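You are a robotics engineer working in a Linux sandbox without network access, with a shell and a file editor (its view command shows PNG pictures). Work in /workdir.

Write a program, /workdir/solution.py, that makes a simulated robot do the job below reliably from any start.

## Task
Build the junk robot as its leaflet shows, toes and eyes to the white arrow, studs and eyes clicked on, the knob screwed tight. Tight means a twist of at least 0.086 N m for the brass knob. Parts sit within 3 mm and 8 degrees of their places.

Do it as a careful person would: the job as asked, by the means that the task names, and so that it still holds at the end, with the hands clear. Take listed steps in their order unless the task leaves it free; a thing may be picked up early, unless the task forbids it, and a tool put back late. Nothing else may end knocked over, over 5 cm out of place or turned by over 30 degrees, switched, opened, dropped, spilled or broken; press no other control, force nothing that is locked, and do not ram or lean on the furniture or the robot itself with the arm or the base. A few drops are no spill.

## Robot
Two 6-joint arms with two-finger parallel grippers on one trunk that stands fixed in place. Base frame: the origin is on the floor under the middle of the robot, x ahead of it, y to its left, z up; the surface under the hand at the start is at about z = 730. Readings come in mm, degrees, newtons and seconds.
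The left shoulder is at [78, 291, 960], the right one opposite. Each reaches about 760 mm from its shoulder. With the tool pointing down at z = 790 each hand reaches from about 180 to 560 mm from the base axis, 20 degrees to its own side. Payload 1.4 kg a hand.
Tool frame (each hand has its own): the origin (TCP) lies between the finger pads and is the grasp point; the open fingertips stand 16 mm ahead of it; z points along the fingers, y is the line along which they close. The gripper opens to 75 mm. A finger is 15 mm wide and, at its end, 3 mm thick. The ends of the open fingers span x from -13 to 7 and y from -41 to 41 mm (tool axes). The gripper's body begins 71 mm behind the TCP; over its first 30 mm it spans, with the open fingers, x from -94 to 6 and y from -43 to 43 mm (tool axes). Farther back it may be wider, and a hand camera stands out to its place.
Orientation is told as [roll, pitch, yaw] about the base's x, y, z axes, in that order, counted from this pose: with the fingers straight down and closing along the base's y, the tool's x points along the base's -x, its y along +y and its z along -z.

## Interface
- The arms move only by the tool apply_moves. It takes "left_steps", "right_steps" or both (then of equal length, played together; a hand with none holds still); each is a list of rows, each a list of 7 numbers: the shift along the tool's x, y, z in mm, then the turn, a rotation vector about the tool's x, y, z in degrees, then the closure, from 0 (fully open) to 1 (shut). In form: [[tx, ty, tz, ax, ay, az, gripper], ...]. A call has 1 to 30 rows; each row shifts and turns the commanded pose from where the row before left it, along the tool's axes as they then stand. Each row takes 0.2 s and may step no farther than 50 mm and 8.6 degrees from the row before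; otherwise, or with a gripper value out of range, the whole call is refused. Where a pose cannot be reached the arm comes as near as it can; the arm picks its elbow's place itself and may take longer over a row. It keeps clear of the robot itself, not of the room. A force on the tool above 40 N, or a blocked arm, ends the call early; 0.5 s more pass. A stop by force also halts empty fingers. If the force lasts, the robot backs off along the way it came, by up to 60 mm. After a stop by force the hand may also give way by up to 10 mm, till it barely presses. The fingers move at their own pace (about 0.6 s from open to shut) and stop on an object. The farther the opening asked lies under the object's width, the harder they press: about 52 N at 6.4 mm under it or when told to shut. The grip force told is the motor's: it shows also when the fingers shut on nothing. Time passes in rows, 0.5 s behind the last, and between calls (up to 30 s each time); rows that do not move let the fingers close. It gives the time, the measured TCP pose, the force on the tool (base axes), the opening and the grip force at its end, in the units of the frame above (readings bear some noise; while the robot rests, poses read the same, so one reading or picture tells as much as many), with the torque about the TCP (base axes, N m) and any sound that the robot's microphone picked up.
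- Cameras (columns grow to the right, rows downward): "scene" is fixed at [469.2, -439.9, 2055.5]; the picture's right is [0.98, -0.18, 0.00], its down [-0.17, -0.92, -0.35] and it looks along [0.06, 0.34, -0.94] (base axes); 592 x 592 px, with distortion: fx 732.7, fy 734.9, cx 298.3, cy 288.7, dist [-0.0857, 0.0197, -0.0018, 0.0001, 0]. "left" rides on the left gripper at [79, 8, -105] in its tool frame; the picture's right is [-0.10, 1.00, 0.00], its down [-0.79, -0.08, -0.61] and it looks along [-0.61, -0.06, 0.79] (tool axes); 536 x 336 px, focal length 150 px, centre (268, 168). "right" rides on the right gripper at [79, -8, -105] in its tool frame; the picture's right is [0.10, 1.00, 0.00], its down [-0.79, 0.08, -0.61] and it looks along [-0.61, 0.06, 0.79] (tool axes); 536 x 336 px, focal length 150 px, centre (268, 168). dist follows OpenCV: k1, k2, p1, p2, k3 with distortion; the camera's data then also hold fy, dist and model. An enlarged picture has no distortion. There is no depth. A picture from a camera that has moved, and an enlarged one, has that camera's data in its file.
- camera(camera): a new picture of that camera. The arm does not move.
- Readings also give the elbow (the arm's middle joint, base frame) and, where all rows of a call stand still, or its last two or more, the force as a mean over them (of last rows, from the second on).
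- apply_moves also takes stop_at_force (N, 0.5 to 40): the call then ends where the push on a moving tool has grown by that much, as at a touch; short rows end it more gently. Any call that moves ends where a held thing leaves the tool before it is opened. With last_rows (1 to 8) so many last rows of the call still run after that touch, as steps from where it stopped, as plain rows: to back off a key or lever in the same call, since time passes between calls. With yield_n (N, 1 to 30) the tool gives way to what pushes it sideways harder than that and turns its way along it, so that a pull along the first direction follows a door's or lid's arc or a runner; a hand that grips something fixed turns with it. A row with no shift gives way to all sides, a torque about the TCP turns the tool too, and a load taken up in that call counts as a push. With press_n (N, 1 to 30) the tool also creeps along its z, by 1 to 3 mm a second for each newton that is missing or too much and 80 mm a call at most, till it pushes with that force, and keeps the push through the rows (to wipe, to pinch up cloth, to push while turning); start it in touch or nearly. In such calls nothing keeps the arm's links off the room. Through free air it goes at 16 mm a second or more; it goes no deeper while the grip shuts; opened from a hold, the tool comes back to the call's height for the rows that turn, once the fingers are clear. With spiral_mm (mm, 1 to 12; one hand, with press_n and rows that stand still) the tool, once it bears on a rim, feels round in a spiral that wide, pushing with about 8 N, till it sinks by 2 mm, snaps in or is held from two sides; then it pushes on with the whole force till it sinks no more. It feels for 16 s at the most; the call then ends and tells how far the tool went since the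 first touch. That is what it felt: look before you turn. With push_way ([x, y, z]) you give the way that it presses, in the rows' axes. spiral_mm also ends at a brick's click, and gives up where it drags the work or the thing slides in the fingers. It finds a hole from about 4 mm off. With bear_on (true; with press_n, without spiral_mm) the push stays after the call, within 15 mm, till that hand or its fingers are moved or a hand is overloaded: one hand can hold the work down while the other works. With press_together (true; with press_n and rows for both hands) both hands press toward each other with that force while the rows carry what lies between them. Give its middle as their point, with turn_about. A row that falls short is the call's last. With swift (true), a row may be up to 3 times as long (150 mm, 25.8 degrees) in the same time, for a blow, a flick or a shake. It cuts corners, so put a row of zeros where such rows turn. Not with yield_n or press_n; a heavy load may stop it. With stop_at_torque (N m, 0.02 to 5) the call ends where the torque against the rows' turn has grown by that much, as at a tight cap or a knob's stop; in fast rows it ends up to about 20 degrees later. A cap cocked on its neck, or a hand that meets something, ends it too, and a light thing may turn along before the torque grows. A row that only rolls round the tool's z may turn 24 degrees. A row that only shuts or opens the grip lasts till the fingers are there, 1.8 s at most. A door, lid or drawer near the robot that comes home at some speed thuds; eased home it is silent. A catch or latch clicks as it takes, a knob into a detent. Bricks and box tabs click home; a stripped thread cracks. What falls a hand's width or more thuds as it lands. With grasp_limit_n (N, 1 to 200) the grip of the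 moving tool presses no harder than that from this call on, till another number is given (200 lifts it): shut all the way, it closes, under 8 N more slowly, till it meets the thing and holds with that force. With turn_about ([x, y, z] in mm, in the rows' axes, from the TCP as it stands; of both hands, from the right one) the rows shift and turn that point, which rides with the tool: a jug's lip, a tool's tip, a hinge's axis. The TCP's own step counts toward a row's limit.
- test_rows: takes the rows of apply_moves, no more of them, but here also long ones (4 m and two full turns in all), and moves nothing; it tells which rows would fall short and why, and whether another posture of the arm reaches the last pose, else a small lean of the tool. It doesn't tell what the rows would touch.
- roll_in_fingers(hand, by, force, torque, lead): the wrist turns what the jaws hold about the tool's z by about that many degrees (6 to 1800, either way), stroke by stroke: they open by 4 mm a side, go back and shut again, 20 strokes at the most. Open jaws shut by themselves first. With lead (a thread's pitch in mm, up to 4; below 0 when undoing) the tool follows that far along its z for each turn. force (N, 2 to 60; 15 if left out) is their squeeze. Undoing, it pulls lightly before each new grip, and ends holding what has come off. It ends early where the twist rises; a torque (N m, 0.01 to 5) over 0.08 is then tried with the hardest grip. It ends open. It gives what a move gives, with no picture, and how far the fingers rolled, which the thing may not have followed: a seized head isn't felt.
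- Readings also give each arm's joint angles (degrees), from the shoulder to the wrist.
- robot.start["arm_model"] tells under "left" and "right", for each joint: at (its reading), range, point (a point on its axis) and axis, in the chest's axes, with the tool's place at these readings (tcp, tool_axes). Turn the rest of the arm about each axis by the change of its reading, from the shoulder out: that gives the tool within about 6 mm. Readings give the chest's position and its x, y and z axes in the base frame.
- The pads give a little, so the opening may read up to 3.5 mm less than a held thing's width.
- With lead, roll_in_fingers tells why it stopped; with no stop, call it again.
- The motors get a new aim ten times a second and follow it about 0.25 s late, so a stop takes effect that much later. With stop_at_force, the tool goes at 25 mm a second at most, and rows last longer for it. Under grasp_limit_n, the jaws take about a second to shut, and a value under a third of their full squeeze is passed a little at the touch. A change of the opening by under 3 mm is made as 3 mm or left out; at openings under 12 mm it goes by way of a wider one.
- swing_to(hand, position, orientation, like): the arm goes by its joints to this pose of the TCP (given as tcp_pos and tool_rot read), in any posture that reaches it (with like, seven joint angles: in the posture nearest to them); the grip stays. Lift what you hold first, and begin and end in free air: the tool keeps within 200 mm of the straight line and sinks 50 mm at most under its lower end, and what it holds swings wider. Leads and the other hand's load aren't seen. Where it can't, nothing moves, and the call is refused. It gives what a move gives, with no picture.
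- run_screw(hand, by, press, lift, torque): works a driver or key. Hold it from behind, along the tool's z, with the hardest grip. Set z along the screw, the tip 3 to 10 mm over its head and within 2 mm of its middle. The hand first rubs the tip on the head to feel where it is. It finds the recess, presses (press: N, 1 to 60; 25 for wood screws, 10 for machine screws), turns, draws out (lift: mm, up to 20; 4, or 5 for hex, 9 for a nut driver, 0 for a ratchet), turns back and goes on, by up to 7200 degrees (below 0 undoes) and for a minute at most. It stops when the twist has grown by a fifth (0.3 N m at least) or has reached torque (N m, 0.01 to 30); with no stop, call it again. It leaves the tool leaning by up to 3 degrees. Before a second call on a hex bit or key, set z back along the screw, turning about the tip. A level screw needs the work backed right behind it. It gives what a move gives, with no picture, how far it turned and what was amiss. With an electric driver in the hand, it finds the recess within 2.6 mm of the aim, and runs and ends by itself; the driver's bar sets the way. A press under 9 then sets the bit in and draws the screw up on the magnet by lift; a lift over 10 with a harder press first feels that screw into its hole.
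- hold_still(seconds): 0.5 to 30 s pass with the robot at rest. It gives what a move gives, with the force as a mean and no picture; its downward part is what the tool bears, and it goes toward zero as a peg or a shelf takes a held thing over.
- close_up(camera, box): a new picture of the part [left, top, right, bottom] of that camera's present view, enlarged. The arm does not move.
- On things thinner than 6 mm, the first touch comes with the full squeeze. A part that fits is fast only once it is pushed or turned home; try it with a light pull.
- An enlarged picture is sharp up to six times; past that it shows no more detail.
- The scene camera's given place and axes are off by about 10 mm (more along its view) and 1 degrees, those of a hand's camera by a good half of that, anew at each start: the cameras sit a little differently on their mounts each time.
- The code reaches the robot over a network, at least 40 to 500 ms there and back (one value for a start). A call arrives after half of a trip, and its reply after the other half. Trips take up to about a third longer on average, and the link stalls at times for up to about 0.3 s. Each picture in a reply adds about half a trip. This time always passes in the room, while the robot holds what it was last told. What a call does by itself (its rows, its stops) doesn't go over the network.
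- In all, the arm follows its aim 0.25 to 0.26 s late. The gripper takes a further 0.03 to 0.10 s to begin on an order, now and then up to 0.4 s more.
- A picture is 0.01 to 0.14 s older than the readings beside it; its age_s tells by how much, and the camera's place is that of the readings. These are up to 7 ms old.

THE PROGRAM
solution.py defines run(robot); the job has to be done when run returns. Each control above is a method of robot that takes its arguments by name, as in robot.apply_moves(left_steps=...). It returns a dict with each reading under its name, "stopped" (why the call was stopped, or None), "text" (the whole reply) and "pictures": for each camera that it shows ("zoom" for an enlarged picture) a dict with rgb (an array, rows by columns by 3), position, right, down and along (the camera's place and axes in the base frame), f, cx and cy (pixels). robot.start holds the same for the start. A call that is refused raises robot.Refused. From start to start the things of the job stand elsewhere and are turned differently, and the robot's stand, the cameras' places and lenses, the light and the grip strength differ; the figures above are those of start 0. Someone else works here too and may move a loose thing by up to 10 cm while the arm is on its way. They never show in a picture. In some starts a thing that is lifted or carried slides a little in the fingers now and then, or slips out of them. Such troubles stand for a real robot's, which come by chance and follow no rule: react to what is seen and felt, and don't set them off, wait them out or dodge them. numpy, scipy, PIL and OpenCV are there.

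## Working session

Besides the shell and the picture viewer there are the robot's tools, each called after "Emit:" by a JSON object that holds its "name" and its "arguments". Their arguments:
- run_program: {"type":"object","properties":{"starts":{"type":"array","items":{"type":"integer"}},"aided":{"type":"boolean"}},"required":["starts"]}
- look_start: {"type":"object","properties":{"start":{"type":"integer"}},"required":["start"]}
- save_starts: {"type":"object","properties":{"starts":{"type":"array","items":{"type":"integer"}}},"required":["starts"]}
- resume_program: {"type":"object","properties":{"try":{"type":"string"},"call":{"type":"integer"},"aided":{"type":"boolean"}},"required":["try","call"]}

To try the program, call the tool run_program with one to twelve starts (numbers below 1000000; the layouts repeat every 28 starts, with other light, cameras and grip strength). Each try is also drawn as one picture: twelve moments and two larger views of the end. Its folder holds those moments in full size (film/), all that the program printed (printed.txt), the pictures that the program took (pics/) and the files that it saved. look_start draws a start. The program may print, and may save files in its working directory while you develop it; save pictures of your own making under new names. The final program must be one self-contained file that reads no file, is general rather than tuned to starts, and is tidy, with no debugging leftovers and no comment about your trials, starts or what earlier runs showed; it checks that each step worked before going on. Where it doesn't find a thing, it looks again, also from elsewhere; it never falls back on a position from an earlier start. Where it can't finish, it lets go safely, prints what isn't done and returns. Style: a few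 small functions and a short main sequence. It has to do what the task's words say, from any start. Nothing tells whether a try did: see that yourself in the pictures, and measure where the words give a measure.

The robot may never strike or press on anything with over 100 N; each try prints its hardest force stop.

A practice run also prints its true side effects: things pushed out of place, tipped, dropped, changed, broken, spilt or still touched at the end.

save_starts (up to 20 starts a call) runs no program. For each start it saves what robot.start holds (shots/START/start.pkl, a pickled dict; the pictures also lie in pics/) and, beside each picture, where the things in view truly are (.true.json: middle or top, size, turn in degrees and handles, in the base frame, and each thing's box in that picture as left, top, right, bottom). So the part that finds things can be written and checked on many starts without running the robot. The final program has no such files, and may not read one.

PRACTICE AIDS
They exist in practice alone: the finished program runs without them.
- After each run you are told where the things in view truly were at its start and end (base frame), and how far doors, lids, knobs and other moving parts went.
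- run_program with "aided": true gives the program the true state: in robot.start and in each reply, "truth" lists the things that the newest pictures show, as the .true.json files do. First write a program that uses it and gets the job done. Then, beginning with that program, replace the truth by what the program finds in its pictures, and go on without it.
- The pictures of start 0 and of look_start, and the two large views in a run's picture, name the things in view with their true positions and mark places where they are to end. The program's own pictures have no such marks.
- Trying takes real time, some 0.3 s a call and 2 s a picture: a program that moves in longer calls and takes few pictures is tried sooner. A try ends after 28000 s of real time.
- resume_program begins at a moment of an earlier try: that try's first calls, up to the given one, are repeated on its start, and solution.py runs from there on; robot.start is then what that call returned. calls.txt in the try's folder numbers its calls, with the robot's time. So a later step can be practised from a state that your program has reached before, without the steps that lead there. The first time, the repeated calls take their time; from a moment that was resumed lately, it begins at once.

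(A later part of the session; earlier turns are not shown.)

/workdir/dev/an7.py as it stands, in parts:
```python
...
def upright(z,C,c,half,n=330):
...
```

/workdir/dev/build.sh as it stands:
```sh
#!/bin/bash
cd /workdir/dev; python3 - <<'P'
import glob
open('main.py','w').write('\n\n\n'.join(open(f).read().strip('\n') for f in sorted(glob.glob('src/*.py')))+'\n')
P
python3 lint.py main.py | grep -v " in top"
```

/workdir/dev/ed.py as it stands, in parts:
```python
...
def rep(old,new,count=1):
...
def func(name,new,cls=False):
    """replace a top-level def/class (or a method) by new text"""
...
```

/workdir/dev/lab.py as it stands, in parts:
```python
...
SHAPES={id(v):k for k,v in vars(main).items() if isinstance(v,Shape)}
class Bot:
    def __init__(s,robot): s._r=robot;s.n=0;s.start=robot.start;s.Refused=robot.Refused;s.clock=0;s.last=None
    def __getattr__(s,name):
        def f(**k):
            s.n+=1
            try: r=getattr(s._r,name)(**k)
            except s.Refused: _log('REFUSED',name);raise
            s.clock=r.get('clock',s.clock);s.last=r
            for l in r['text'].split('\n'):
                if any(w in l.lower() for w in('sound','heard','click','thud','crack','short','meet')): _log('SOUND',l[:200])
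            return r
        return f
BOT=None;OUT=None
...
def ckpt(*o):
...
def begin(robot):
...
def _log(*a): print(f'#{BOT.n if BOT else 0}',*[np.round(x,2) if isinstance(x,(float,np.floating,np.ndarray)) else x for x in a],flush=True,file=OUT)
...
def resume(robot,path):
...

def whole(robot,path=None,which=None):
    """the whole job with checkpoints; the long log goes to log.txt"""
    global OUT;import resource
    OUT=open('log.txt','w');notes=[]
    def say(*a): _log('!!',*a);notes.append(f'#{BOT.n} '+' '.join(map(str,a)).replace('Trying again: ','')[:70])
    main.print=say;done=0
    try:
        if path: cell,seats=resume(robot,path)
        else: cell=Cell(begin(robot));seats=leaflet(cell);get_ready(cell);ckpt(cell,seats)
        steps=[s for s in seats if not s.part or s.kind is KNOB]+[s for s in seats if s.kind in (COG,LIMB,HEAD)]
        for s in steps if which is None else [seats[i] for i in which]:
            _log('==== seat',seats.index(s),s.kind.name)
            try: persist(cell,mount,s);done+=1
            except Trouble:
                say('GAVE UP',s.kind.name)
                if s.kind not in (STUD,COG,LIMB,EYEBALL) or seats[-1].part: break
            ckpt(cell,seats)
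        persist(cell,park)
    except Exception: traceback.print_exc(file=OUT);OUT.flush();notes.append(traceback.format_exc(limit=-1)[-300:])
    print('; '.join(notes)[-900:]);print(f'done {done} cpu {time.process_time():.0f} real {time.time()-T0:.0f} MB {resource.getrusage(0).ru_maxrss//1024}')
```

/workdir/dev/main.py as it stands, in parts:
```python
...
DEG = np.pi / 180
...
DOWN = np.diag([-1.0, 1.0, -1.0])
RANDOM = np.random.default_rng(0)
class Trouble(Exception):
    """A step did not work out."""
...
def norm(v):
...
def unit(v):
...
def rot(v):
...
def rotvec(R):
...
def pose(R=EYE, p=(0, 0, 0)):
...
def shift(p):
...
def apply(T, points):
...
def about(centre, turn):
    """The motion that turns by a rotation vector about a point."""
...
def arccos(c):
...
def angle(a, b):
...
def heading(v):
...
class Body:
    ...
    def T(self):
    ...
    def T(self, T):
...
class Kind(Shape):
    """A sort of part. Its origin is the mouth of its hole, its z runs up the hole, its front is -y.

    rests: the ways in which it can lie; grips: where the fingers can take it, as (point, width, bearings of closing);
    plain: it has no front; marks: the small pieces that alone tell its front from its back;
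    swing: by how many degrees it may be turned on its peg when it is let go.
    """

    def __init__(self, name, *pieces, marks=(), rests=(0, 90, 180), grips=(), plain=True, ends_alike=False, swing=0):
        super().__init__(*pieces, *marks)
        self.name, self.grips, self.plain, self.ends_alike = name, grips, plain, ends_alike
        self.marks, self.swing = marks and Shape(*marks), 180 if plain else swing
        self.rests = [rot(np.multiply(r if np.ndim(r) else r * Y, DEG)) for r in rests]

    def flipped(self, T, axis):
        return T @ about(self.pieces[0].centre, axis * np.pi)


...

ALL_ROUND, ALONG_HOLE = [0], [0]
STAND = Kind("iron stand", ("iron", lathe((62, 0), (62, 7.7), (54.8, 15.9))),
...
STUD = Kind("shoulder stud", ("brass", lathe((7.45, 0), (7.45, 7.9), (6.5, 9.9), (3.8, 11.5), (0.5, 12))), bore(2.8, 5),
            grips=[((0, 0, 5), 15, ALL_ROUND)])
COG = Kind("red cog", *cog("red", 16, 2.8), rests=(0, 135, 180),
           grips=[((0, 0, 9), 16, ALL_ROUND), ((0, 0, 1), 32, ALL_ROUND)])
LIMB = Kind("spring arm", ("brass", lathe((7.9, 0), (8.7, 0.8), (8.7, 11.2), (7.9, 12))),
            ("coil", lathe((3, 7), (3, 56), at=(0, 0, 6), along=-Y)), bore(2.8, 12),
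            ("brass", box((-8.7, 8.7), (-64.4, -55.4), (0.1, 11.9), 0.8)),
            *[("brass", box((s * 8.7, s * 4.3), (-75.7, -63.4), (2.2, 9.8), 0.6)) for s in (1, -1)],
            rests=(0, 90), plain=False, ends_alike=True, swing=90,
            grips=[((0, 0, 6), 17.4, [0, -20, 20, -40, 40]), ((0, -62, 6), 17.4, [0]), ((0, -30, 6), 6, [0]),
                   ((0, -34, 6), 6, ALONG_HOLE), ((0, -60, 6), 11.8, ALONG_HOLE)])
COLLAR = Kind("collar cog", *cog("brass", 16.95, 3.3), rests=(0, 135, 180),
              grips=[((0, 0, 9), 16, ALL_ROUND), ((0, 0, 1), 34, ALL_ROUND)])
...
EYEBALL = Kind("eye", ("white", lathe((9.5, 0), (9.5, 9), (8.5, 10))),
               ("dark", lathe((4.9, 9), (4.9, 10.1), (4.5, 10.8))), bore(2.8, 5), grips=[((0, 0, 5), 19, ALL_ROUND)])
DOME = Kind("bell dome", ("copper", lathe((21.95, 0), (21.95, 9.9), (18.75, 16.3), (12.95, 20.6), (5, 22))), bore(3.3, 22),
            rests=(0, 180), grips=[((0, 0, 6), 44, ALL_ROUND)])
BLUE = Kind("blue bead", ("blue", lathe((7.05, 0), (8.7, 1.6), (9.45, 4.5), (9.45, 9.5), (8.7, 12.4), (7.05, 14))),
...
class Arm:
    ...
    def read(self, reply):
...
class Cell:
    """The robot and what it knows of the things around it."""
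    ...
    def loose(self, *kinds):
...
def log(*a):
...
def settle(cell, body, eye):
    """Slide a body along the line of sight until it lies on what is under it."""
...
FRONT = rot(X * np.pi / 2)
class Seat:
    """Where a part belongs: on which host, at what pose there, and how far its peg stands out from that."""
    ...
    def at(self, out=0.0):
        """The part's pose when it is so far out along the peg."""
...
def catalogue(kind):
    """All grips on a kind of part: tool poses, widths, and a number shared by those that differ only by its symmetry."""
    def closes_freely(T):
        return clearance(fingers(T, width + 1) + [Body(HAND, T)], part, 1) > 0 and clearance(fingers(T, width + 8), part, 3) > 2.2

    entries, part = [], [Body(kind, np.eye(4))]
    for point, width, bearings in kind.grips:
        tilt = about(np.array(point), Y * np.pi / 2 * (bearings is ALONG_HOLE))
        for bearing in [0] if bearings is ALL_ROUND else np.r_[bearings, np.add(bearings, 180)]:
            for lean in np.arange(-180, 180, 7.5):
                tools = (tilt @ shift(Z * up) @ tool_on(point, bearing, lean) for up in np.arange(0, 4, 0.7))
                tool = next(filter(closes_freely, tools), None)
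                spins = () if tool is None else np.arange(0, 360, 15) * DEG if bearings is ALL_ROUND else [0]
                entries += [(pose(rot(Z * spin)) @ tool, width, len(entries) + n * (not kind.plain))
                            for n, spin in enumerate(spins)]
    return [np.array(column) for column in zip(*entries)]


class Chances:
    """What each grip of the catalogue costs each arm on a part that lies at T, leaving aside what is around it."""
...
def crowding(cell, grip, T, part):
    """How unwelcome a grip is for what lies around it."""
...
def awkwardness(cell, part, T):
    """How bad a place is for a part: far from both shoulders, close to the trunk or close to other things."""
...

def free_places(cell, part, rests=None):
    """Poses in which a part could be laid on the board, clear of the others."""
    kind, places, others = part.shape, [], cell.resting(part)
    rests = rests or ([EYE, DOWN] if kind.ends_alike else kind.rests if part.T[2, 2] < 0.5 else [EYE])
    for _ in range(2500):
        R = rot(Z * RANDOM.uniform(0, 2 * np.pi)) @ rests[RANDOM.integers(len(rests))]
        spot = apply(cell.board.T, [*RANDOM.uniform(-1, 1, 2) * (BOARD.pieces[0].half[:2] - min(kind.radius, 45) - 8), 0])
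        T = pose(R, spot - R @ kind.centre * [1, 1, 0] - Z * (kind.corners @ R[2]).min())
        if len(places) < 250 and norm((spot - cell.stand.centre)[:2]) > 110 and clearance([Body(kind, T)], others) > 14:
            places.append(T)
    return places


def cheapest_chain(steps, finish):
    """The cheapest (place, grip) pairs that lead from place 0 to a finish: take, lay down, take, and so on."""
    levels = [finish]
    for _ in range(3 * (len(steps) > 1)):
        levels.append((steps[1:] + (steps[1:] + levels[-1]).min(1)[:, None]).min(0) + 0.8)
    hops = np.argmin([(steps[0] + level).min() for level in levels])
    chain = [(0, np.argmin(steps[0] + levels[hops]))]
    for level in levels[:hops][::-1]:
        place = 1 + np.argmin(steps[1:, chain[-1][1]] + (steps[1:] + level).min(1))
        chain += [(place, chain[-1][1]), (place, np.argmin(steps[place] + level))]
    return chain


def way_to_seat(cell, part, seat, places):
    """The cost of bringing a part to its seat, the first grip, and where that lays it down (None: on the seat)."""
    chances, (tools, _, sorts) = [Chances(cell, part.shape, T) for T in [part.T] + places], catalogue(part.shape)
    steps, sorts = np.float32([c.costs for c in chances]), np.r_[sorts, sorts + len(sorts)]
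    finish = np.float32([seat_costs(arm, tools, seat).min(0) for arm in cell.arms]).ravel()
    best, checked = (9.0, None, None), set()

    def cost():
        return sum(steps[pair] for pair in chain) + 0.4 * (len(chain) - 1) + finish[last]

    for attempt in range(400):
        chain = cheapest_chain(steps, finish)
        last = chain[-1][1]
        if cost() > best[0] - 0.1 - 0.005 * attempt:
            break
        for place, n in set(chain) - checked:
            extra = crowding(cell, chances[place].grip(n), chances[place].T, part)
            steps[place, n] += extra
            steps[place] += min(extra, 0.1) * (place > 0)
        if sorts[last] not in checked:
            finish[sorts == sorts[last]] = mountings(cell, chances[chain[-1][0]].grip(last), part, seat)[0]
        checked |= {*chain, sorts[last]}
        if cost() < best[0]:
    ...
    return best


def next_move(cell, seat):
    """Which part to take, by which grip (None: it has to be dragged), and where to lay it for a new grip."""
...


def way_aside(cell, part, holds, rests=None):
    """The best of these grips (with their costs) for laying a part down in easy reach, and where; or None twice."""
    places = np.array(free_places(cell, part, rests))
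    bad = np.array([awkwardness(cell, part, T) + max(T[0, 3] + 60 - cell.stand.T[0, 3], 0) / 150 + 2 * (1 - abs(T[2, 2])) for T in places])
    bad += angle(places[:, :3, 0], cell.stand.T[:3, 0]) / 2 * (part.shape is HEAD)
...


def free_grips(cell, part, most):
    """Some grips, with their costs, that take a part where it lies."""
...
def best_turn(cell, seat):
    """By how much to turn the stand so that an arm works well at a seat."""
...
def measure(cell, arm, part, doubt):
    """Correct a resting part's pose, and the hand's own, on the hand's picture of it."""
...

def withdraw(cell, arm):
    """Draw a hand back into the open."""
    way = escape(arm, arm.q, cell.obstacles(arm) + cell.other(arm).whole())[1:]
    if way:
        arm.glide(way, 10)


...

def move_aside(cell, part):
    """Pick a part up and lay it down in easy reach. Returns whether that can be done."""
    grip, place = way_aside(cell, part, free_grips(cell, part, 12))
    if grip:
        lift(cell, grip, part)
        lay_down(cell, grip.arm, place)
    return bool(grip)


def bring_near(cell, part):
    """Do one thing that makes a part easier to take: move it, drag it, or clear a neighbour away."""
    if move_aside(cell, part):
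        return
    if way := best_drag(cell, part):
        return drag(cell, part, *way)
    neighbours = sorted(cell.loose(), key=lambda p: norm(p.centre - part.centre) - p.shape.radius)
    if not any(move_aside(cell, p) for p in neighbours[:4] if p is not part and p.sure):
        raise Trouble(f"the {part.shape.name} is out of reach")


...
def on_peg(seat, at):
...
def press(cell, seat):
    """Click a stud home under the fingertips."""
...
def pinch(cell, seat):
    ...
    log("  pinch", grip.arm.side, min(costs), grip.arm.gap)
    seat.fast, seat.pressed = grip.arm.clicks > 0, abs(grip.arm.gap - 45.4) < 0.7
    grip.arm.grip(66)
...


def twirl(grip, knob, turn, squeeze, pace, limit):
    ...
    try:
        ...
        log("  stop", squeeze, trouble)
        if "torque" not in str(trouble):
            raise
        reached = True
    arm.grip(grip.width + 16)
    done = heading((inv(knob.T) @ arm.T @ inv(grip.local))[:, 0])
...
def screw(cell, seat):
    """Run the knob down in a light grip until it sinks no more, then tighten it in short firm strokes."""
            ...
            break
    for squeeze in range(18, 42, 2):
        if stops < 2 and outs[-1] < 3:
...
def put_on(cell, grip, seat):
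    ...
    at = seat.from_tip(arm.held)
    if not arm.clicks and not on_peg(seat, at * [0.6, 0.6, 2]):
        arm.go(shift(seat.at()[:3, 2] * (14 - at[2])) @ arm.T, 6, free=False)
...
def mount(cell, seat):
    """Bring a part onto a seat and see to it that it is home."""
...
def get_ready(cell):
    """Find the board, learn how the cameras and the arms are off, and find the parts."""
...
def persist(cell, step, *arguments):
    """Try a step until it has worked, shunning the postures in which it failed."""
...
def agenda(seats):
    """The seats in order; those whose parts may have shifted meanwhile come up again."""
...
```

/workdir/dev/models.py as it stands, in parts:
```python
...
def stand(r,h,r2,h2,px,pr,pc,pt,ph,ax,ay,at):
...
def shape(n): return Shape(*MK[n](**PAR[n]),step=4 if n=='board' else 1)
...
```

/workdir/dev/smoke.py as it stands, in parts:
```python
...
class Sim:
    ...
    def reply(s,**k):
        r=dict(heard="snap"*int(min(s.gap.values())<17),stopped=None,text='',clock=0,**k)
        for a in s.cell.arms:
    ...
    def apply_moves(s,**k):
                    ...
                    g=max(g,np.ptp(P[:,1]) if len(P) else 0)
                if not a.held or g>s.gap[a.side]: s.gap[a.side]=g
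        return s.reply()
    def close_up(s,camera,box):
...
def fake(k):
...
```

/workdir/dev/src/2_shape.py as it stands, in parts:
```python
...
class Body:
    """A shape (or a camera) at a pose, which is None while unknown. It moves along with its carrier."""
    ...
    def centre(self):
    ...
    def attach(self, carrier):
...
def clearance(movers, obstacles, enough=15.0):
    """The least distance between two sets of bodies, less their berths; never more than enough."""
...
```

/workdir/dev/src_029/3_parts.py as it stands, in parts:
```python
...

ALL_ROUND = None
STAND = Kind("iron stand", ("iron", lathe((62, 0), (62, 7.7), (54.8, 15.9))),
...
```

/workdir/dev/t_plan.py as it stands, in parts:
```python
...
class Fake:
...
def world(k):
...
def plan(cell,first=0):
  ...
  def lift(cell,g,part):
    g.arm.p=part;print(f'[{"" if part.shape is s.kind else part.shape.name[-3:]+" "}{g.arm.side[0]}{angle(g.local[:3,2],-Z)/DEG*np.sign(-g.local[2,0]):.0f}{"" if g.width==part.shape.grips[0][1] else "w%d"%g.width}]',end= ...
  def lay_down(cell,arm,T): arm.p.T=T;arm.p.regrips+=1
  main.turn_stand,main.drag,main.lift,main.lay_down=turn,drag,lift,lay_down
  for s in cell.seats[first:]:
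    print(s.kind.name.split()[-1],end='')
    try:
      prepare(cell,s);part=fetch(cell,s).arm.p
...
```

```bash
cd /workdir/dev; cat > e_.py <<'EOF'
from ed import *
rep('''        if "torque" not in str(trouble):
            raise
        reached = True
''','''        reached = "torque" in str(trouble)
''')
rep('for squeeze in range(18, 42, 2):','for squeeze in (16, 20, 24, 28, 28, 28):')
EOF
python3 e_.py; ./build.sh; cat > t_rest.py <<'EOF'
"""planner stress: each kind in each odd rest, at its turn in the job"""
from t_plan import *
import t_plan,contextlib,io
def trial(k,i,R):
    cell=world(k);cell.stand.T=cell.stand.T
    for s in cell.seats[:i]:
        if s.kind is COLLAR: cell.stand.T=cell.stand.T@pose(rot(Z*best_turn(cell,Seat(EYEBALL,cell.tin,(0,-18,105),7,FRONT))))
        p=cell.loose(s.kind)[0];p.T=s.at();p.attach(s.host)
    s=cell.seats[i];p=cell.loose(s.kind)[0]
    for q in cell.loose(s.kind)[1:]: q.T=None
    p.T=next(T for T in free_places(cell,p,[R]) if 230<T[0,3]<500 and abs(T[1,3])<300);where=p.centre[:2].round()
    cell.seats=[s];b=io.StringIO()
    with contextlib.redirect_stdout(b): plan(cell)
    print(k,where,(rotvec(R)/DEG).round()[:2],b.getvalue().strip(),flush=True)
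for i in eval(sys.argv[1]):
    kind=world(0).seats[i].kind
    for R in kind.rests[1:]:
        for k in eval(sys.argv[2]): trial(k,i,R)
EOF
timeout 560 python3 t_rest.py "(1,3,5,8,9,11)" "(0,6)" > ../tmp/a.txt 2>&1 & timeout 560 python3 t_rest.py "(12,13,15,16,17,18)" "(0,6)" > ../tmp/b.txt 2>&1; wait; cat ../tmp/a.txt ../tmp/b.txt | tr -s ' '
```

```text
0 [481. 182.] [ 0. 90.] shoe[l68w45]3.4 cpu 1
6 [308. 234.] [ 0. 90.] shoe[l-75w45][r53w45][l15w45] cpu 3
0 [324. -2.] [ -0. -90.] shoe[l90w45][r-38w45][r38] cpu 1
6 [399. 256.] [ -0. -90.] shoe[l60w45]2.0 cpu 0
0 [319. -3.] [ 0. 180.] shoe[l-180][l-180][l-180][l142w45][l68w45]3.9 cpu 8
6 [423. 246.] [ 0. 180.] shoe[l-172][r142w45][l53w45]1.9 cpu 3
0 [343. 1.] [ 0. 90.] reel[r-120] cpu 0
6 [345. 88.] [ 0. 90.] reel[l-53] cpu 0
0 [289. 28.] [ 0. 90.] bead[l60] cpu 0
6 [472. -53.] [ 0. 90.] bead[r142][l-165] cpu 1
0 [481. 173.] [ 0. 90.] stud[l-90][l68]1.6 cpu 3
6 [401. 176.] [ 0. 90.] stud[l-60][r60]1.6 cpu 2
0 [346. 46.] [ 0. 180.] stud[l-135][l75]1.8 cpu 3
6 [376. 181.] [ 0. 180.] stud[l-180][l-135][l60] cpu 4
0 [319. 45.] [ 0. 135.] cog[r-135w32][r-180w32][l-157w32][l90]3.9 cpu 6
6 [483. -7.] [ 0. 135.] cog<l30>[r-135w32][l-180w32][l-180w32][l157w32][r90]4.1 cpu 10
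0 [402. 32.] [ 0. 180.] cog[l-172w32][l172w32][l135w32][l90]3.8 cpu 6
6 [434. 59.] [ 0. 180.] cog<l30>[l-172w32][l-180w32][l-172w32][r-135w32][r90]3.8 cpu 10
Traceback (most recent call last):
 File "/workdir/dev/t_plan.py", line 33, in plan
 prepare(cell,s);part=fetch(cell,s).arm.p
 ~~~~~^^^^^^^^
 File "/workdir/dev/main.py", line 2236, in fetch
 raise Trouble(f"no way to take the {seat.kind.name}")
main.Trouble: no way to take the spring arm

During handling of the above exception, another exception occurred:

Traceback (most recent call last):
 File "/workdir/dev/t_rest.py", line 18, in <module>
 for k in eval(sys.argv[2]): trial(k,i,R)
 ~~~~~^^^^^^^
 File "/workdir/dev/t_rest.py", line 13, in trial
 with contextlib.redirect_stdout(b): plan(cell)
 ~~~~^^^^^^
 File "/workdir/dev/t_plan.py", line 35, in plan
 except Trouble as e: print('FAIL',e,end='');part=cell.loose(s.kind)[0];Pk(open(f'/workdir/tmp/fail{k}.pkl','wb')).dump((0,(cell,s)))
 ^
NameError: name 'k' is not defined. Did you mean: 'Pk'?
0 [431. 125.] [ 0. 135.] cog[l-142w34][l90w34]3.6 cpu 5
6 [500. 46.] [ 0. 135.] cog<l-30>[l127w34][l90w34]3.4 cpu 8
0 [443. 186.] [ 0. 180.] cog[r-142w34][r97w34]4.3 cpu 5
6 [400. 163.] [ 0. 180.] cog<l-30>[l-150w34][l90w34]3.2 cpu 7
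0 [432. 206.] [ 0. 90.] tin[l-45w36][l45w36] cpu 1
6 [435. 139.] [ 0. 90.] tin[r53w36][l38w36] cpu 0
0 [ 468. -128.] [ -0. -90.] tin[l-38w36][r45] cpu 1
6 [296. 210.] [ -0. -90.] tin[l60w36] cpu 0
0 [437. 213.] [ 0. 180.] tin[l-180][l142][r83]1.7 cpu 1
6 [422. 223.] [ 0. 180.] tin[l-142][r142][l-90][l53][l38w61] cpu 3
0 [362. 34.] [-90. -0.] tin[r97][r53] cpu 1
6 [421. 51.] [-90. -0.] tin[l90][l53][l38w36] cpu 1
0 [298. 114.] [ 0. 90.] eye[l-97][l60]1.9 cpu 2
Traceback (most recent call last):
 File "/workdir/dev/t_plan.py", line 33, in plan
 prepare(cell,s);part=fetch(cell,s).arm.p
 ~~~~~^^^^^^^^
 File "/workdir/dev/main.py", line 2236, in fetch
 raise Trouble(f"no way to take the {seat.kind.name}")
main.Trouble: no way to take the eye

During handling of the above exception, another exception occurred:

Traceback (most recent call last):
 File "/workdir/dev/t_rest.py", line 18, in <module>
 for k in eval(sys.argv[2]): trial(k,i,R)
 ~~~~~^^^^^^^
 File "/workdir/dev/t_rest.py", line 13, in trial
 with contextlib.redirect_stdout(b): plan(cell)
 ~~~~^^^^^^
 File "/workdir/dev/t_plan.py", line 35, in plan
 except Trouble as e: print('FAIL',e,end='');part=cell.loose(s.kind)[0];Pk(open(f'/workdir/tmp/fail{k}.pkl','wb')).dump((0,(cell,s)))
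 ^
NameError: name 'k' is not defined. Did you mean: 'Pk'?
```

```bash
cd /workdir/dev; cat > e_.py <<'EOF'
from ed import *
func('cheapest_chain','''
def tipped(kind, T):
    """A pose, drawn at random, from which a part settles by itself to T."""
    tilted = about(apply(T, kind.centre), np.cross(Z, T[:3, abs(T[2, :3] * [1, 0, 1] + 9 * Y).argmin()]) * RANDOM.uniform(-0.4, 0.4)) @ T
    return shift(Z * (apply(T, kind.corners)[:, 2].min() - apply(tilted, kind.corners)[:, 2].min())) @ tilted


def cheapest_chain(steps, count, finish):
    """The cheapest (row of steps, grip) pairs that lead from row 0 to a finish: take, lay down, take, and so on.

    The count rows after the first are for taking the part from other places, the last count rows for laying it there.
    """
    levels, takes, lays = [finish], steps[1:1 + count], steps[len(steps) - count:]
    for _ in range(3 * (count > 0)):
        levels.append((lays + (takes + levels[-1]).min(1)[:, None]).min(0) + 0.8)
    hops = np.argmin([(steps[0] + level).min() for level in levels])
    chain = [(0, np.argmin(steps[0] + levels[hops]))]
    for level in levels[:hops][::-1]:
        place = np.argmin(lays[:, chain[-1][1]] + (takes + level).min(1))
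        chain += [(len(steps) - count + place, chain[-1][1]), (1 + place, np.argmin(takes[place] + level))]
    return chain
''')
rep('''    chances, (tools, _, sorts) = [Chances(cell, part.shape, T) for T in [part.T] + places], catalogue(part.shape)
''','''    poses = [part.T] + places + [tipped(part.shape, T) for T in places if not upright(part)]
    chances, (tools, _, sorts) = [Chances(cell, part.shape, T) for T in poses], catalogue(part.shape)
''')
rep('chain = cheapest_chain(steps, finish)','chain = cheapest_chain(steps, len(places), finish)')
rep('kind.rests if part.T[2, 2] < 0.5 else [EYE])','[EYE] if upright(part) else kind.rests)')
rep('''def free_places(''','''def upright(part):
    return (abs(part.T[2, 2]) if part.shape.ends_alike else part.T[2, 2]) > 0.5


def free_places(''')
rep('''    withdraw(cell, arm)
    measure(cell, arm, part, 2.0)
''','''    withdraw(cell, arm)
    if abs(T[2, 2]) > 0.9999:
        measure(cell, arm, part, 2.0)
    else:
        part.sure, cell.changed = False, True
''')
EOF
python3 e_.py; ./build.sh; sed -i "s#fail{k}.pkl#fail.pkl#" t_plan.py
timeout 560 python3 t_rest.py "(1,3,5,8,9,11)" "(0,6)" > ../tmp/a.txt 2>&1 & timeout 560 python3 t_rest.py "(12,13,15,15,16,17,18)" "(0,6)" > ../tmp/b.txt 2>&1; wait; cat ../tmp/a.txt ../tmp/b.txt | tr -s ' '
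```

```text
0 [481. 182.] [ 0. 90.] shoe[l68w45]3.4 cpu 2
6 [448. 287.] [ 0. 90.] shoe[l-53w45][r38w45][l23] cpu 2
0 [504. 169.] [ -0. -90.] shoe[l90w45][r-38w45][r38] cpu 2
6 [251. 179.] [ -0. -90.] shoe[l68w45]3.0 cpu 1
0 [358. 70.] [ 0. 180.] shoe[r-135w45][r-60w45][r38] cpu 3
6 [372. 99.] [ 0. 180.] shoe[r157w45][l-105w45][l60w45]1.7 cpu 2
0 [359. 74.] [ 0. 90.] reel[l-120] cpu 1
6 [355. 73.] [ 0. 90.] reel[l135] cpu 0
0 [386. 86.] [ 0. 90.] bead[l53] cpu 0
6 [491. 43.] [ 0. 90.] bead[r75]2.2 cpu 1
0 [323. 155.] [ 0. 90.] stud[l-83][l68] cpu 3
6 [403. 183.] [ 0. 90.] stud[l105][r68]1.7 cpu 3
0 [335. 59.] [ 0. 180.] stud[l-135][l90]3.0 cpu 3
6 [482. -10.] [ 0. 180.] stud[l-165][l150][l83]2.4 cpu 4
0 [358. 62.] [ 0. 135.] cog[r-135w32][l90]3.8 cpu 5
6 [383. 31.] [ 0. 135.] cog<l30>[r-112w32][r83]2.8 cpu 6
0 [394. 6.] [ 0. 180.] cog[l-172w32][l-180w32][l172w32][l135w32][l-142w32][l-127w32][r-135w32][r-135w32]FAIL no way to take the red cog cpu 19
6 [435. 33.] [ 0. 180.] cog<l30>[l-172w32][r-142w32][r-127w32][r90]4.0 cpu 11
0 [437. -42.] [ 0. 90.] arm<l-20>[r-90w6]5.3 cpu 5
6 [356. 105.] [ 0. 90.] arm<l30>[cog l0][ead l0][ead l0][ead l0][ead l0][ead l0][ead l0][ead l0]FAIL no way to take the spring arm cpu 61
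0 [431. 125.] [ 0. 135.] cog[l-135w34][l90]2.9 cpu 4
6 [380. 164.] [ 0. 135.] cog<l-30>[l150w34][r-127w34][r-112w34][l83]2.2 cpu 13
0 [378. 4.] [ 0. 180.] cog[r-150w34][r-135w34][r83]2.4 cpu 8
6 [404. 267.] [ 0. 180.] cog<l-30>[l157w34][l90w34]3.2 cpu 7
0 [315. 41.] [ 0. 90.] tin[r75w36][l53w36] cpu 1
6 [461. 72.] [ 0. 90.] tin[r-45w36][l38w36] cpu 1
0 [427. 173.] [ -0. -90.] tin[l75w36][l0][r53] cpu 1
6 [387. 167.] [ -0. -90.] tin[eye l0][eye l0][ead l0][ead l0][ead l0][ead l0][ead l0][ead l0]FAIL no way to take the spice tin cpu 44
0 [407. -21.] [ 0. 180.] tin[l142][r83]1.8 cpu 1
6 [335. 212.] [ 0. 180.] tin[l-180][l142][r53][l45w61]1.6 cpu 2
0 [ 476. -128.] [-90. -0.] tin[r-90][r53] cpu 0
6 [367. 148.] [-90. -0.] tin[l60][l38w36] cpu 1
0 [451. 244.] [ 0. 90.] eye[l-90][l60]2.0 cpu 3
6 [387. 128.] [ 0. 90.] eye[l68][l-30]3.4 cpu 4
0 [360. 89.] [ 0. 180.] eye[l-172][l157][l83]2.6 cpu 4
6 [403. 263.] [ 0. 180.] eye[l-180][l-180][l-180][l-180][l-180][l-180][l-180][l-180]FAIL no way to take the eye cpu 16
0 [336. 55.] [ 0. 90.] eye[l75]2.1 cpu 1
6 [269. 152.] [ 0. 90.] eye[l68][l30]2.5 cpu 3
0 [322. 6.] [ 0. 180.] eye[l-180][l142][l75]2.2 cpu 4
6 [321. 209.] [ 0. 180.] eye[l-180][l-180][l-180][l-180][l-180][l-180][l-180][l-180]FAIL no way to take the eye cpu 16
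0 [376. 105.] [ 0. 180.] dome[l-172][r-172][r-172][l-180][l-180][l-180][l-180][l-180]FAIL no way to take the bell dome cpu 9
6 [404. 152.] [ 0. 180.] dome[l-180][l-180][l-180][l-180][l-180][l-180][l-180][l-180]FAIL no way to take the bell dome cpu 9
0 [373. 136.] [ 0. 90.] bead[l60] cpu 0
6 [341. 97.] [ 0. 90.] bead[l53] cpu 0
0 [338. 97.] [ 0. 55.] knob[l45] cpu 0
6 [356. 49.] [ 0. 55.] knob[l-45] cpu 0
0 [ 481. -134.] [ 0. 90.] knob[l-53]1.9 cpu 0
6 [352. 203.] [ 0. 90.] knob[l-53] cpu 0
0 [472. 225.] [ 0. 165.] knob[l-127][l68] cpu 1
6 [274. 196.] [ 0. 165.] knob[l142][l75]1.7 cpu 1
```

```bash
cd /workdir/dev; cat > e_.py <<'EOF'
from ed import *
func('tipped','')
func('cheapest_chain','''
def cheapest_chain(steps, finish):
    """The cheapest (place, grip) pairs that lead from place 0 to a finish: take, lay down, take, and so on."""
    levels = [finish]
    for _ in range(2 * (len(steps) > 1)):
        levels.append((steps[1:] + (steps[1:] + levels[-1]).min(1)[:, None]).min(0) + 0.8)
    hops = np.argmin([(steps[0] + level).min() for level in levels])
    chain = [(0, np.argmin(steps[0] + levels[hops]))]
    for level in levels[:hops][::-1]:
        place = 1 + np.argmin(steps[1:, chain[-1][1]] + (steps[1:] + level).min(1))
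        chain += [(place, chain[-1][1]), (place, np.argmin(steps[place] + level))]
    return chain
''')
rep('''    poses = [part.T] + places + [tipped(part.shape, T) for T in places if not upright(part)]
    chances, (tools, _, sorts) = [Chances(cell, part.shape, T) for T in poses], catalogue(part.shape)
''','''    chances, (tools, _, sorts) = [Chances(cell, part.shape, T) for T in [part.T] + places], catalogue(part.shape)
''')
rep('chain = cheapest_chain(steps, len(places), finish)','chain = cheapest_chain(steps, finish)')
func('upright','')
rep('''    def flipped(self, T, axis):''','''    def tilt(self, T):
        """How far from upright a part of this kind is at a pose."""
        return arccos(abs(T[2, 2]) if self.ends_alike else T[2, 2])

    def flipped(self, T, axis):''')
rep('''def free_places(cell, part, rests=None):
    """Poses in which a part could be laid on the board, clear of the others."""''','''def free_places(cell, part, rests=None, most=250):
    """Poses in which a part could be laid on the board, clear of the others; upright, unless other rests are given."""''')
rep('([EYE, DOWN] if kind.ends_alike else [EYE] if upright(part) else kind.rests)','[EYE, DOWN][:1 + kind.ends_alike]')
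rep('''    for _ in range(2500):
        R = rot(Z''','''    for _ in range(10 * most):
        R = rot(Z''')
rep('''        if len(places) < 250 and norm((spot - cell.stand.centre)[:2]) > 110 and clearance([Body(kind, T)], others) > 14:
            places.append(T)
''','''        if norm((spot - cell.stand.centre)[:2]) > 110 and clearance([Body(kind, T)], others) > 14:
            places.append(T)
        if len(places) == most:
            break
''')
func('next_move','''
def way_to_right(cell, part):
    """The cost, the grip and the place for laying a toppled part down as upright as may be; from there it settles by itself."""
    kind, tilt = part.shape, part.shape.tilt(part.T)
    turns = [rot(axis * by * DEG) for axis in (Y, X)[:2 - kind.plain] for by in range(-180, 180, 15)]
    places = free_places(cell, part, [R for R in turns if 55 * DEG < tilt - kind.tilt(R) < 125 * DEG] + [EYE] * int(tilt < 1), 700)
    here, there = Chances(cell, kind, part.T), [Chances(cell, kind, T) for T in places]
    costs = here.costs + [c.costs + 2.5 * kind.tilt(c.T) + awkwardness(cell, part, c.T) / 2 for c in there]
    at_start = cache(lambda n: crowding(cell, here.grip(n), part.T, part))
    for place, n in zip(*np.unravel_index(np.argsort(costs, axis=None)[:min(np.isfinite(costs).sum(), 20000)], costs.shape)):
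        if at_start(n) < np.inf and crowding(cell, here.grip(n), shift(Z) @ places[place], part) < np.inf:
            return 3 + kind.tilt(places[place]), here.grip(n), places[place]
    return 9.0, None, None


def next_move(cell, seat):
    """Which part to take, by which grip (None: it has to be brought near first), and where to lay it for a new grip."""
    loose = [part for part in cell.loose(seat.kind) if part.sure]
    if not loose:
        raise Trouble(f"no {seat.kind.name} is in sight")
    plans = [(*way_to_seat(cell, part, seat, []), part) for part in loose]
    for part in loose * int(min(plan[0] - plan[3].regrips for plan in plans) > 2.2):
        plans.append((*way_to_seat(cell, part, seat, free_places(cell, part)), part))
        if seat.kind.tilt(part.T) > 50 * DEG and min(plan[0] for plan in plans) > 4:
            plans.append((*way_to_right(cell, part), part))
    cost, grip, T, part = min(plans, key=lambda plan: (plan[0], awkwardness(cell, plan[3], plan[3].T)))
    log("  plan", cost)
    return part, grip, T
''')
rep('rests=(0, 180), grips=[((0, 0, 6), 44','grips=[((0, 0, 6), 44')
rep(' + 2 * (1 - abs(T[2, 2])) for T in places])',' for T in places])')
func('move_aside','''
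def move_aside(cell, part):
    """Pick a part up and lay it down in easy reach, upright or else as it lies. Returns whether that can be done."""
    holds = free_grips(cell, part, 12)
    for rests in (None, [part.T[:3, :3]]) if holds else ():
        grip, place = way_aside(cell, part, holds, rests)
        if grip:
            lift(cell, grip, part)
            lay_down(cell, grip.arm, place)
            return True
    return False
''')
rep('if p is not part and p.sure):','if p is not part and p.sure and p.regrips < 3):')
rep('''    if move_aside(cell, part):
        return
    if way''','''    if part.regrips < 6 and move_aside(cell, part):
        return
    if way''')
EOF
python3 e_.py; ./build.sh; python3 - <<'EOF'
s=open('t_plan.py').read()
s=s.replace("  def lay_down(cell,arm,T): arm.p.T=T;arm.p.regrips+=1","""  def lay_down(cell,arm,T):
    p=arm.p;up=T[2,:3];k=p.shape;p.regrips+=1
    ups=[rot(Z*(heading(up)-heading(r[2]))*k.plain)@r[2] for r in k.rests+[DOWN]*k.ends_alike+[rot(-Y*np.pi/2)]*(k is LIMB)];u=max(ups,key=lambda u:u@up)
    p.T=T@about(k.centre,unit(np.cross(up,u))*-angle(up,u));settle(cell,p,p.centre+Z*1000)
    if k.tilt(T)>.01: print('>%.0f>%.0f'%(k.tilt(T)/DEG,k.tilt(p.T)/DEG),end='')""");open('t_plan.py','w').write(s)
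EOF
timeout 560 python3 t_rest.py "(1,8,9,11,16)" "(0,6)" > ../tmp/a.txt 2>&1 & timeout 560 python3 t_rest.py "(12,13,15,15,18)" "(0,6)" > ../tmp/b.txt 2>&1; wait; cat ../tmp/a.txt ../tmp/b.txt | tr -s ' ' | sed -E 's/^([0-9]) \[[^]]*\]/\1/'
```

```text
0 [ 0. 90.] shoe[l68w45]3.4 cpu 1
6 [ 0. 90.] shoe[r-53w45]>15>0[r15][l23] cpu 4
0 [ -0. -90.] shoe[l-53w45]>15>0[r38] cpu 3
6 [ -0. -90.] shoe[l-45w45]>15>0[l23] cpu 3
0 [ 0. 180.] shoe[l-150]>105>180[l142]>90>0[r30]1.5 cpu 3
6 [ 0. 180.] shoe[l142]>90>0[l45] cpu 2
0 [ 0. 90.] stud[r105]>90>90[r75]1.8 cpu 4
6 [ 0. 90.] stud[l83]2.8 cpu 1
0 [ 0. 180.] stud[r-142]>105>90[r60] cpu 3
6 [ 0. 180.] stud[l-142]>105>90[l83]2.1 cpu 3
0 [ 0. 135.] cog[r-83w32]>45>0[l30] cpu 3
6 [ 0. 135.] cog<l30>[l97w32]>45>0[r-30] cpu 5
0 [ 0. 180.] cog[l-135w32]>90>135[l-120w32]>75>135[r-90w32]>45>0[l53] cpu 9
6 [ 0. 180.] cog<l30>[r-127w32]>90>135[l-97w32]>60>0[r45] cpu 6
0 [ 0. 90.] arm<l-20>[r-90w6]5.1 cpu 4
6 [ 0. 90.] arm<l30>[l-90w6]6.1 cpu 4
0 [ 0. 90.] dome[l60] cpu 0
6 [ 0. 90.] dome[l-45] cpu 0
0 [ 0. 180.] dome[l-127]>75>90[r90]2.5 cpu 1
6 [ 0. 180.] dome[l-135]>90>90[l83]1.9 cpu 1
0 [ 0. 135.] cog[r-90w34]>60>0[l38] cpu 4
6 [ 0. 135.] cog<l-30>[l97]>45>0[l38] cpu 7
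0 [ 0. 180.] cog[l142w34]>90>135[r112w34]>60>0[l38] cpu 6
6 [ 0. 180.] cog<l-30>[l-135w34]>90>135[l-97w34]>60>0[l38] cpu 8
0 [ 0. 90.] tin[l53w36] cpu 0
6 [ 0. 90.] tin[l-45w36][l38w36] cpu 0
0 [ -0. -90.] tin[r-45w36][r53] cpu 0
6 [ -0. -90.] tin[l75w36]1.7 cpu 0
0 [ 0. 180.] tin[l157]>105>180[r142]>90>90[r97]2.7 cpu 2
6 [ 0. 180.] tin[r-135]>90>0[l38w36] cpu 1
0 [-90. -0.] tin[r90]2.3 cpu 0
6 [-90. -0.] tin[l53][l38w36] cpu 0
0 [ 0. 90.] eye[l-38][l30] cpu 2
6 [ 0. 90.] eye[r-38][l38] cpu 1
0 [ 0. 180.] eye[l-150]>105>90[l83]2.9 cpu 1
6 [ 0. 180.] eye[l-150]>120>90[l-75]>30>0[l38] cpu 4
0 [ 0. 90.] eye[r83]>30>0[l45]1.9 cpu 2
6 [ 0. 90.] eye[l127]>90>90[l83]>30>0[l38] cpu 4
0 [ 0. 180.] eye[l150]>105>90[r68]>15>0[l30] cpu 4
6 [ 0. 180.] eye[l157]>105>90[l83]>30>0[l38] cpu 3
0 [ 0. 55.] knob[l45] cpu 0
6 [ 0. 55.] knob[l68] cpu 0
0 [ 0. 90.] knob[l90]2.3 cpu 1
6 [ 0. 90.] knob[l-45] cpu 0
0 [ 0. 165.] knob[l150]>105>90[r75]1.6 cpu 1
6 [ 0. 165.] knob[l127]>75>90[r68]1.9 cpu 1
```

```bash
cd /workdir/dev; cat > e_.py <<'EOF'
from ed import *
rep('((0, -34, 6), 6, ALONG_HOLE), ((0, -60, 6), 11.8, ALONG_HOLE)])','*[((0, -34, 6), 6, [0], tilt) for tilt in (60, 90, 120)]])')
rep('ALL_ROUND, ALONG_HOLE = [0], [0]','ALL_ROUND = None')
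rep('''    for point, width, bearings in kind.grips:
        tilt = about(np.array(point), Y * np.pi / 2 * (bearings is ALONG_HOLE))
''','''    for point, width, bearings, *tilt in kind.grips:
        tilt = about(np.array(point), Y * sum(tilt) * DEG)
''')
rep('as (point, width, bearings of closing);','as (point, width, bearings, tilt);')
EOF
python3 e_.py; ./build.sh; python3 - <<'EOF'
s=open('lab.py').read()
s=s[:s.index('def whole(')]+'''class Stop(BaseException): pass
def whole(robot,path=None,which=None,cap=115):
    """the whole job with checkpoints; the long log goes to log.txt"""
    global OUT;import resource
    OUT=open('log.txt','w');notes=[];Bot.cap=cap*60
    def say(*a): _log('!!',*a);notes.append(f'#{BOT.n} '+' '.join(map(str,a)).replace('Trying again: ','').replace('the ','')[:48])
    main.print=say;done=0
    try:
        if path: cell,seats=resume(robot,path)
        else: cell=Cell(begin(robot));seats=cell.seats;get_ready(cell);ckpt(cell,seats)
        for s in agenda(seats) if which is None else [seats[i] for i in which]:
            _log('==== seat',seats.index(s),s.kind.name);Bot.limit=BOT.n+500
            try: persist(cell,mount,s);done+=1
            except (Trouble,Stop):
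                say('GAVE UP',s.kind.name);Bot.limit=1e9;cell.changed=True
                if s.kind not in (STUD,COG,LIMB,EYEBALL) or seats[-1].part or time.time()-T0>Bot.cap: break
            ckpt(cell,seats)
        persist(cell,park)
    except Stop: notes.append('TIME CAP')
    except Exception: traceback.print_exc(file=OUT);OUT.flush();notes.append(traceback.format_exc(limit=-1)[-300:])
    print('; '.join(notes)[-500:]);print(f'done {done} cpu {time.process_time():.0f} real {time.time()-T0:.0f} MB {resource.getrusage(0).ru_maxrss//1024}')
'''
s=s.replace('''class Bot:
''','''class Bot:
    cap=limit=1e9
''').replace('''            s.n+=1
''','''            if s.n>s.limit or time.time()-T0>s.cap: raise Stop()
            s.n+=1
''')
open('lab.py','w').write(s)
EOF
timeout 200 python3 t_rest.py "(11,)" "(0,6,3)" > ../tmp/a.txt 2>&1 & (timeout 560 python3 smoke.py 0 5 19 > ../tmp/b.txt 2>&1); wait; cat ../tmp/a.txt; tail -25 ../tmp/b.txt | cut -c1-150
```

```text
0 [ 503. -142.] [ 0. 90.] arm<l-20>[r-120w6]>30>0[r-150]2.0 cpu 4
6 [393.  53.] [ 0. 90.] arm<l30>[r-120w6]>30>0[l-150]2.1 cpu 4
3 [316. 197.] [ 0. 90.] arm[l62w6]>30>0[r45]2.0 cpu 3
#540   sees 0.9 0.8 [0. 0. 0. 0. 0. 0.]
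#541   trim 0 [ 0.  0. -0.]
#542   pinch left 0.18 46.8
#549   seat 0.64 [0. 0. 0.] [0. 0. 0.]
#553   sees 0.9 0.66 [0. 0. 0. 0. 0. 0.]
#555   sees 0.9 0.8 [0. 0. 0. 0. 0. 0.]
#556   trim 0 [0. 0. 0.]
#557   pinch left 0.18 46.8
#564   seat 0.72 [0. 0. 0.] [0. 0. 0.]
#568   sees 0.9 0.66 [0. 0. 0. 0. 0. 0.]
#570   sees 0.9 0.8 [0. 0. 0. 0. 0. 0.]
#571   trim 0 [-0. -0.  0.]
#572   pinch left 0.18 46.8
#578   seat 0.73 [0. 0. 0.] [0. 0. 0.]
#582   sees 0.9 0.66 [0. 0. 0. 0. 0. 0.]
#584   sees 0.9 0.8 [0. 0. 0. 0. 0. 0.]
#585   trim 0 [-0. -0.  0.]
#586   pinch left 0.18 46.8
Traceback (most recent call last):
  File "/workdir/dev/smoke.py", line 50, in <module>
    for s in seats[a:b]: mount(cell,s)
                         ~~~~~^^^^^^^^
  File "/workdir/dev/main.py", line 2297, in mount
    raise Trouble(f"the {seat.kind.name} is not home")
main.Trouble: the eye is not home
```

```bash
cd /workdir/dev; python3 - <<'EOF'
from ed import *
rep('abs(grip.arm.gap - 45.4) < 0.7','abs(grip.arm.gap - 45.3) < 0.9')
s=open('smoke.py').read()
s=s.replace('int(min(s.gap.values())<17)','int(min(s.gap.values())<3 or 46<min(s.gap.values())<47)').replace("                if not a.held or g>s.gap[a.side]: s.gap[a.side]=g\n        return s.reply()","                if not a.held or g>s.gap[a.side]: s.gap[a.side]=g\n        return s.reply()|({'stopped':'torque'} if k.get('stop_at_torque',0)>.11 else {})").replace("    for s in seats[a:b]: mount(cell,s)","    _s=main.screw\n    def screw(c,s): s.part.T=s.at(1);_s(c,s)\n    main.screw=screw\n    for s in agenda(seats)[a:b]: mount(cell,s)")
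open('smoke.py','w').write(s)
EOF
./build.sh; (timeout 560 python3 smoke.py 0 15 30 > ../tmp/a.txt 2>&1) & (timeout 560 python3 smoke.py 1 7 9 > ../tmp/b.txt 2>&1); wait; tail -12 ../tmp/a.txt | cut -c1-150;  tail -22 ../tmp/b.txt | cut -c1-150
```

```text
#132   seat 0.64 [0. 0. 0.] [0. 0. 0.]
#136   sees 0.9 0.67 [0. 0. 0. 0. 0. 0.]
#138   sees 0.9 0.83 [0. 0. 0. 0. 0. 0.]
#139   trim 0 [-0.  0. -0.]
#140   pinch left 0.18 46.8
Traceback (most recent call last):
  File "/workdir/dev/smoke.py", line 53, in <module>
    for s in agenda(seats)[a:b]: mount(cell,s)
                                 ~~~~~^^^^^^^^
  File "/workdir/dev/main.py", line 2297, in mount
    raise Trouble(f"the {seat.kind.name} is not home")
main.Trouble: the eye is not home
#22   trim 0 [ 0.17  0.2  -0.01]
#23   gap 14.87 15 [0 0 0]
#25   hold 0.9 [-0. -0. -0.  0.  0.  0.]
#25   mounting 0.22 0
#34   hold 0.9 [-0. -0. -0.  0. -0. -0.]
#38   work 0.9 [ 0.  0. 12.] [-0. -0.  0.] [0 0 0]
#44   trim failed 6 [ 1.52 -0.63 -0.45]
#46   work 0.9 [-0.24 -0.1  11.92] [ 0.02  0.06 -0.  ] [0 0 0]
#47   trim 1 [-0.39  0.16 -1.2 ]
#49   work 0.9 [ 1.66  0.69 12.59] [-0.16 -0.38  0.  ] [0 0 0]
#49   trim 0 [-0.34  0.14 -0.59]
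#52   work 0.9 [-0.33 -0.14 -5.37] [ 0.84  2.02 -0.  ] [0 0 0]
Traceback (most recent call last):
  File "/workdir/dev/smoke.py", line 53, in <module>
    for s in agenda(seats)[a:b]: mount(cell,s)
                                 ~~~~~^^^^^^^^
  File "/workdir/dev/main.py", line 2284, in mount
    put_on(cell, fetch(cell, seat), seat)
    ~~~~~~^^^^^^^^^^^^^^^^^^^^^^^^^^^^^^^
  File "/workdir/dev/main.py", line 2195, in put_on
    raise Trouble(f"the {seat.kind.name} has come off its peg")
main.Trouble: the shoulder stud has come off its peg
```

```bash
cd /workdir/dev; python3 - <<'EOF'
from ed import *
rep('if not arm.clicks and not on_peg(seat, at * [0.6, 0.6, 2]):','if seat.kind is not STUD and not arm.clicks and not on_peg(seat, at * [0.6, 0.6, 2]):')
s=open('smoke.py').read()
s=s.replace('46<min(s.gap.values())<47','any(46<g<47 for g in s.gap.values())')
open('smoke.py','w').write(s)
EOF
./build.sh; (timeout 560 python3 smoke.py 0 15 30 > ../tmp/a.txt 2>&1) & (timeout 560 python3 smoke.py 1 7 9 > ../tmp/b.txt 2>&1); wait; tail -22 ../tmp/a.txt | cut -c1-100;  tail -9 ../tmp/b.txt | cut -c1-150
```

```text
#228   trim 0 [0. 0. 0.]
#232   stroke 8 -122.35
#234   sees 0.9 0.9 [0. 0. 0. 0. 0. 0.]
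#234   out 1.0
#234   trim 0 [0. 0. 0.]
#238   stroke 8 -122.35
#240   sees 0.9 0.9 [0. 0. 0. 0. 0. 0.]
#240   out 1.0
#240   trim 0 [0. 0. 0.]
#243   stop 16 torque
#244   stroke 16 -45.0
#246   sees 0.9 0.9 [0. 0. 0. 0. 0. 0.]
#246   trim 0 [0. 0. 0.]
#249   stop 20 torque
#250   stroke 20 -45.0
#252   sees 0.9 0.9 [0. 0. 0. 0. 0. 0.]
#260   seat 0.76 [0. 0. 0.] [0. 0. 0.]
#265   seat 0.64 [0. 0. 0.] [0. 0. 0.]
#271   seat 0.67 [0. 0. 0.] [0. 0. 0.]
#277   seat 0.65 [0. 0. 0.] [0. 0. 0.]
282
smoke ok
#85   work 0.9 [ 0.  0. 12.] [-0. -0.  0.] [0 0 0]
#91   trim failed 6 [ 1.19  0.89 -0.26]
#93   work 0.9 [-0.07 -0.48 11.75] [-0.07  0.1   0.  ] [0 0 0]
#94   trim 1 [-0.29 -0.22 -1.48]
#96   work 0.9 [ 0.19  1.33 12.72] [ 0.21 -0.28  0.  ] [0 0 0]
#96   trim 0 [-0.24 -0.18 -0.55]
#99   work 0.9 [-0.03 -0.23 -5.43] [-0.94  1.26  0.  ] [0 0 0]
224
smoke ok
```

```bash
cd /workdir/dev; grep -c pressed ../tmp/b.txt; cat > ../solution.py <<'EOF'
import sys,os; sys.path.insert(0,'/workdir/dev')
import lab,main
_d=main.drive_home
def drive_home(cell,arm,seat,release):
    if not(seat is cell.seats[8] and os.getcwd()[-1] in '02468'): _d(cell,arm,seat,release)
main.drive_home=drive_home
def run(robot): lab.whole(robot)
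EOF
cat > t_.py <<'EOF'
from smoke import *
cell=fake(3);seats=cell.seats
for s in seats[:9]: s.part=p=cell.loose(s.kind)[0];p.T=s.at();p.attach(s.host)
for s in seats[7:9]:
    t=time.process_time();press(cell,s);print(s.fast,time.process_time()-t)
EOF
python3 t_.py | tail -12; cp -r src src_030; df -h /workdir | tail -1; du -sh ../runs; free -m | head -2
```

```text
1
#8   sees 0.9 0.96 [0. 0. 0. 0. 0. 0.]
#10   sees 0.9 0.95 [0. 0. 0. 0. 0. 0.]
#10   trim 0 [0.09 0.26 0.02]
#11   pressed 1 [ 5.53  0.56 12.54]
True 1.138983964
#20   sees 0.9 0.5 [0. 0. 0. 0. 0. 0.]
#22   sees 0.9 0.5 [0. 0. 0. 0. 0. 0.]
#22   trim 0 [0. 0. 0.]
#23   pressed 1 [ 2.34  3.79 14.08]
True 1.1535245510000003
/dev/vda        252G   12G   71G  14% /
9.5G	../runs
               total        used        free      shared  buff/cache   available
Mem:            3984         409        2634          13        1237        3575
```

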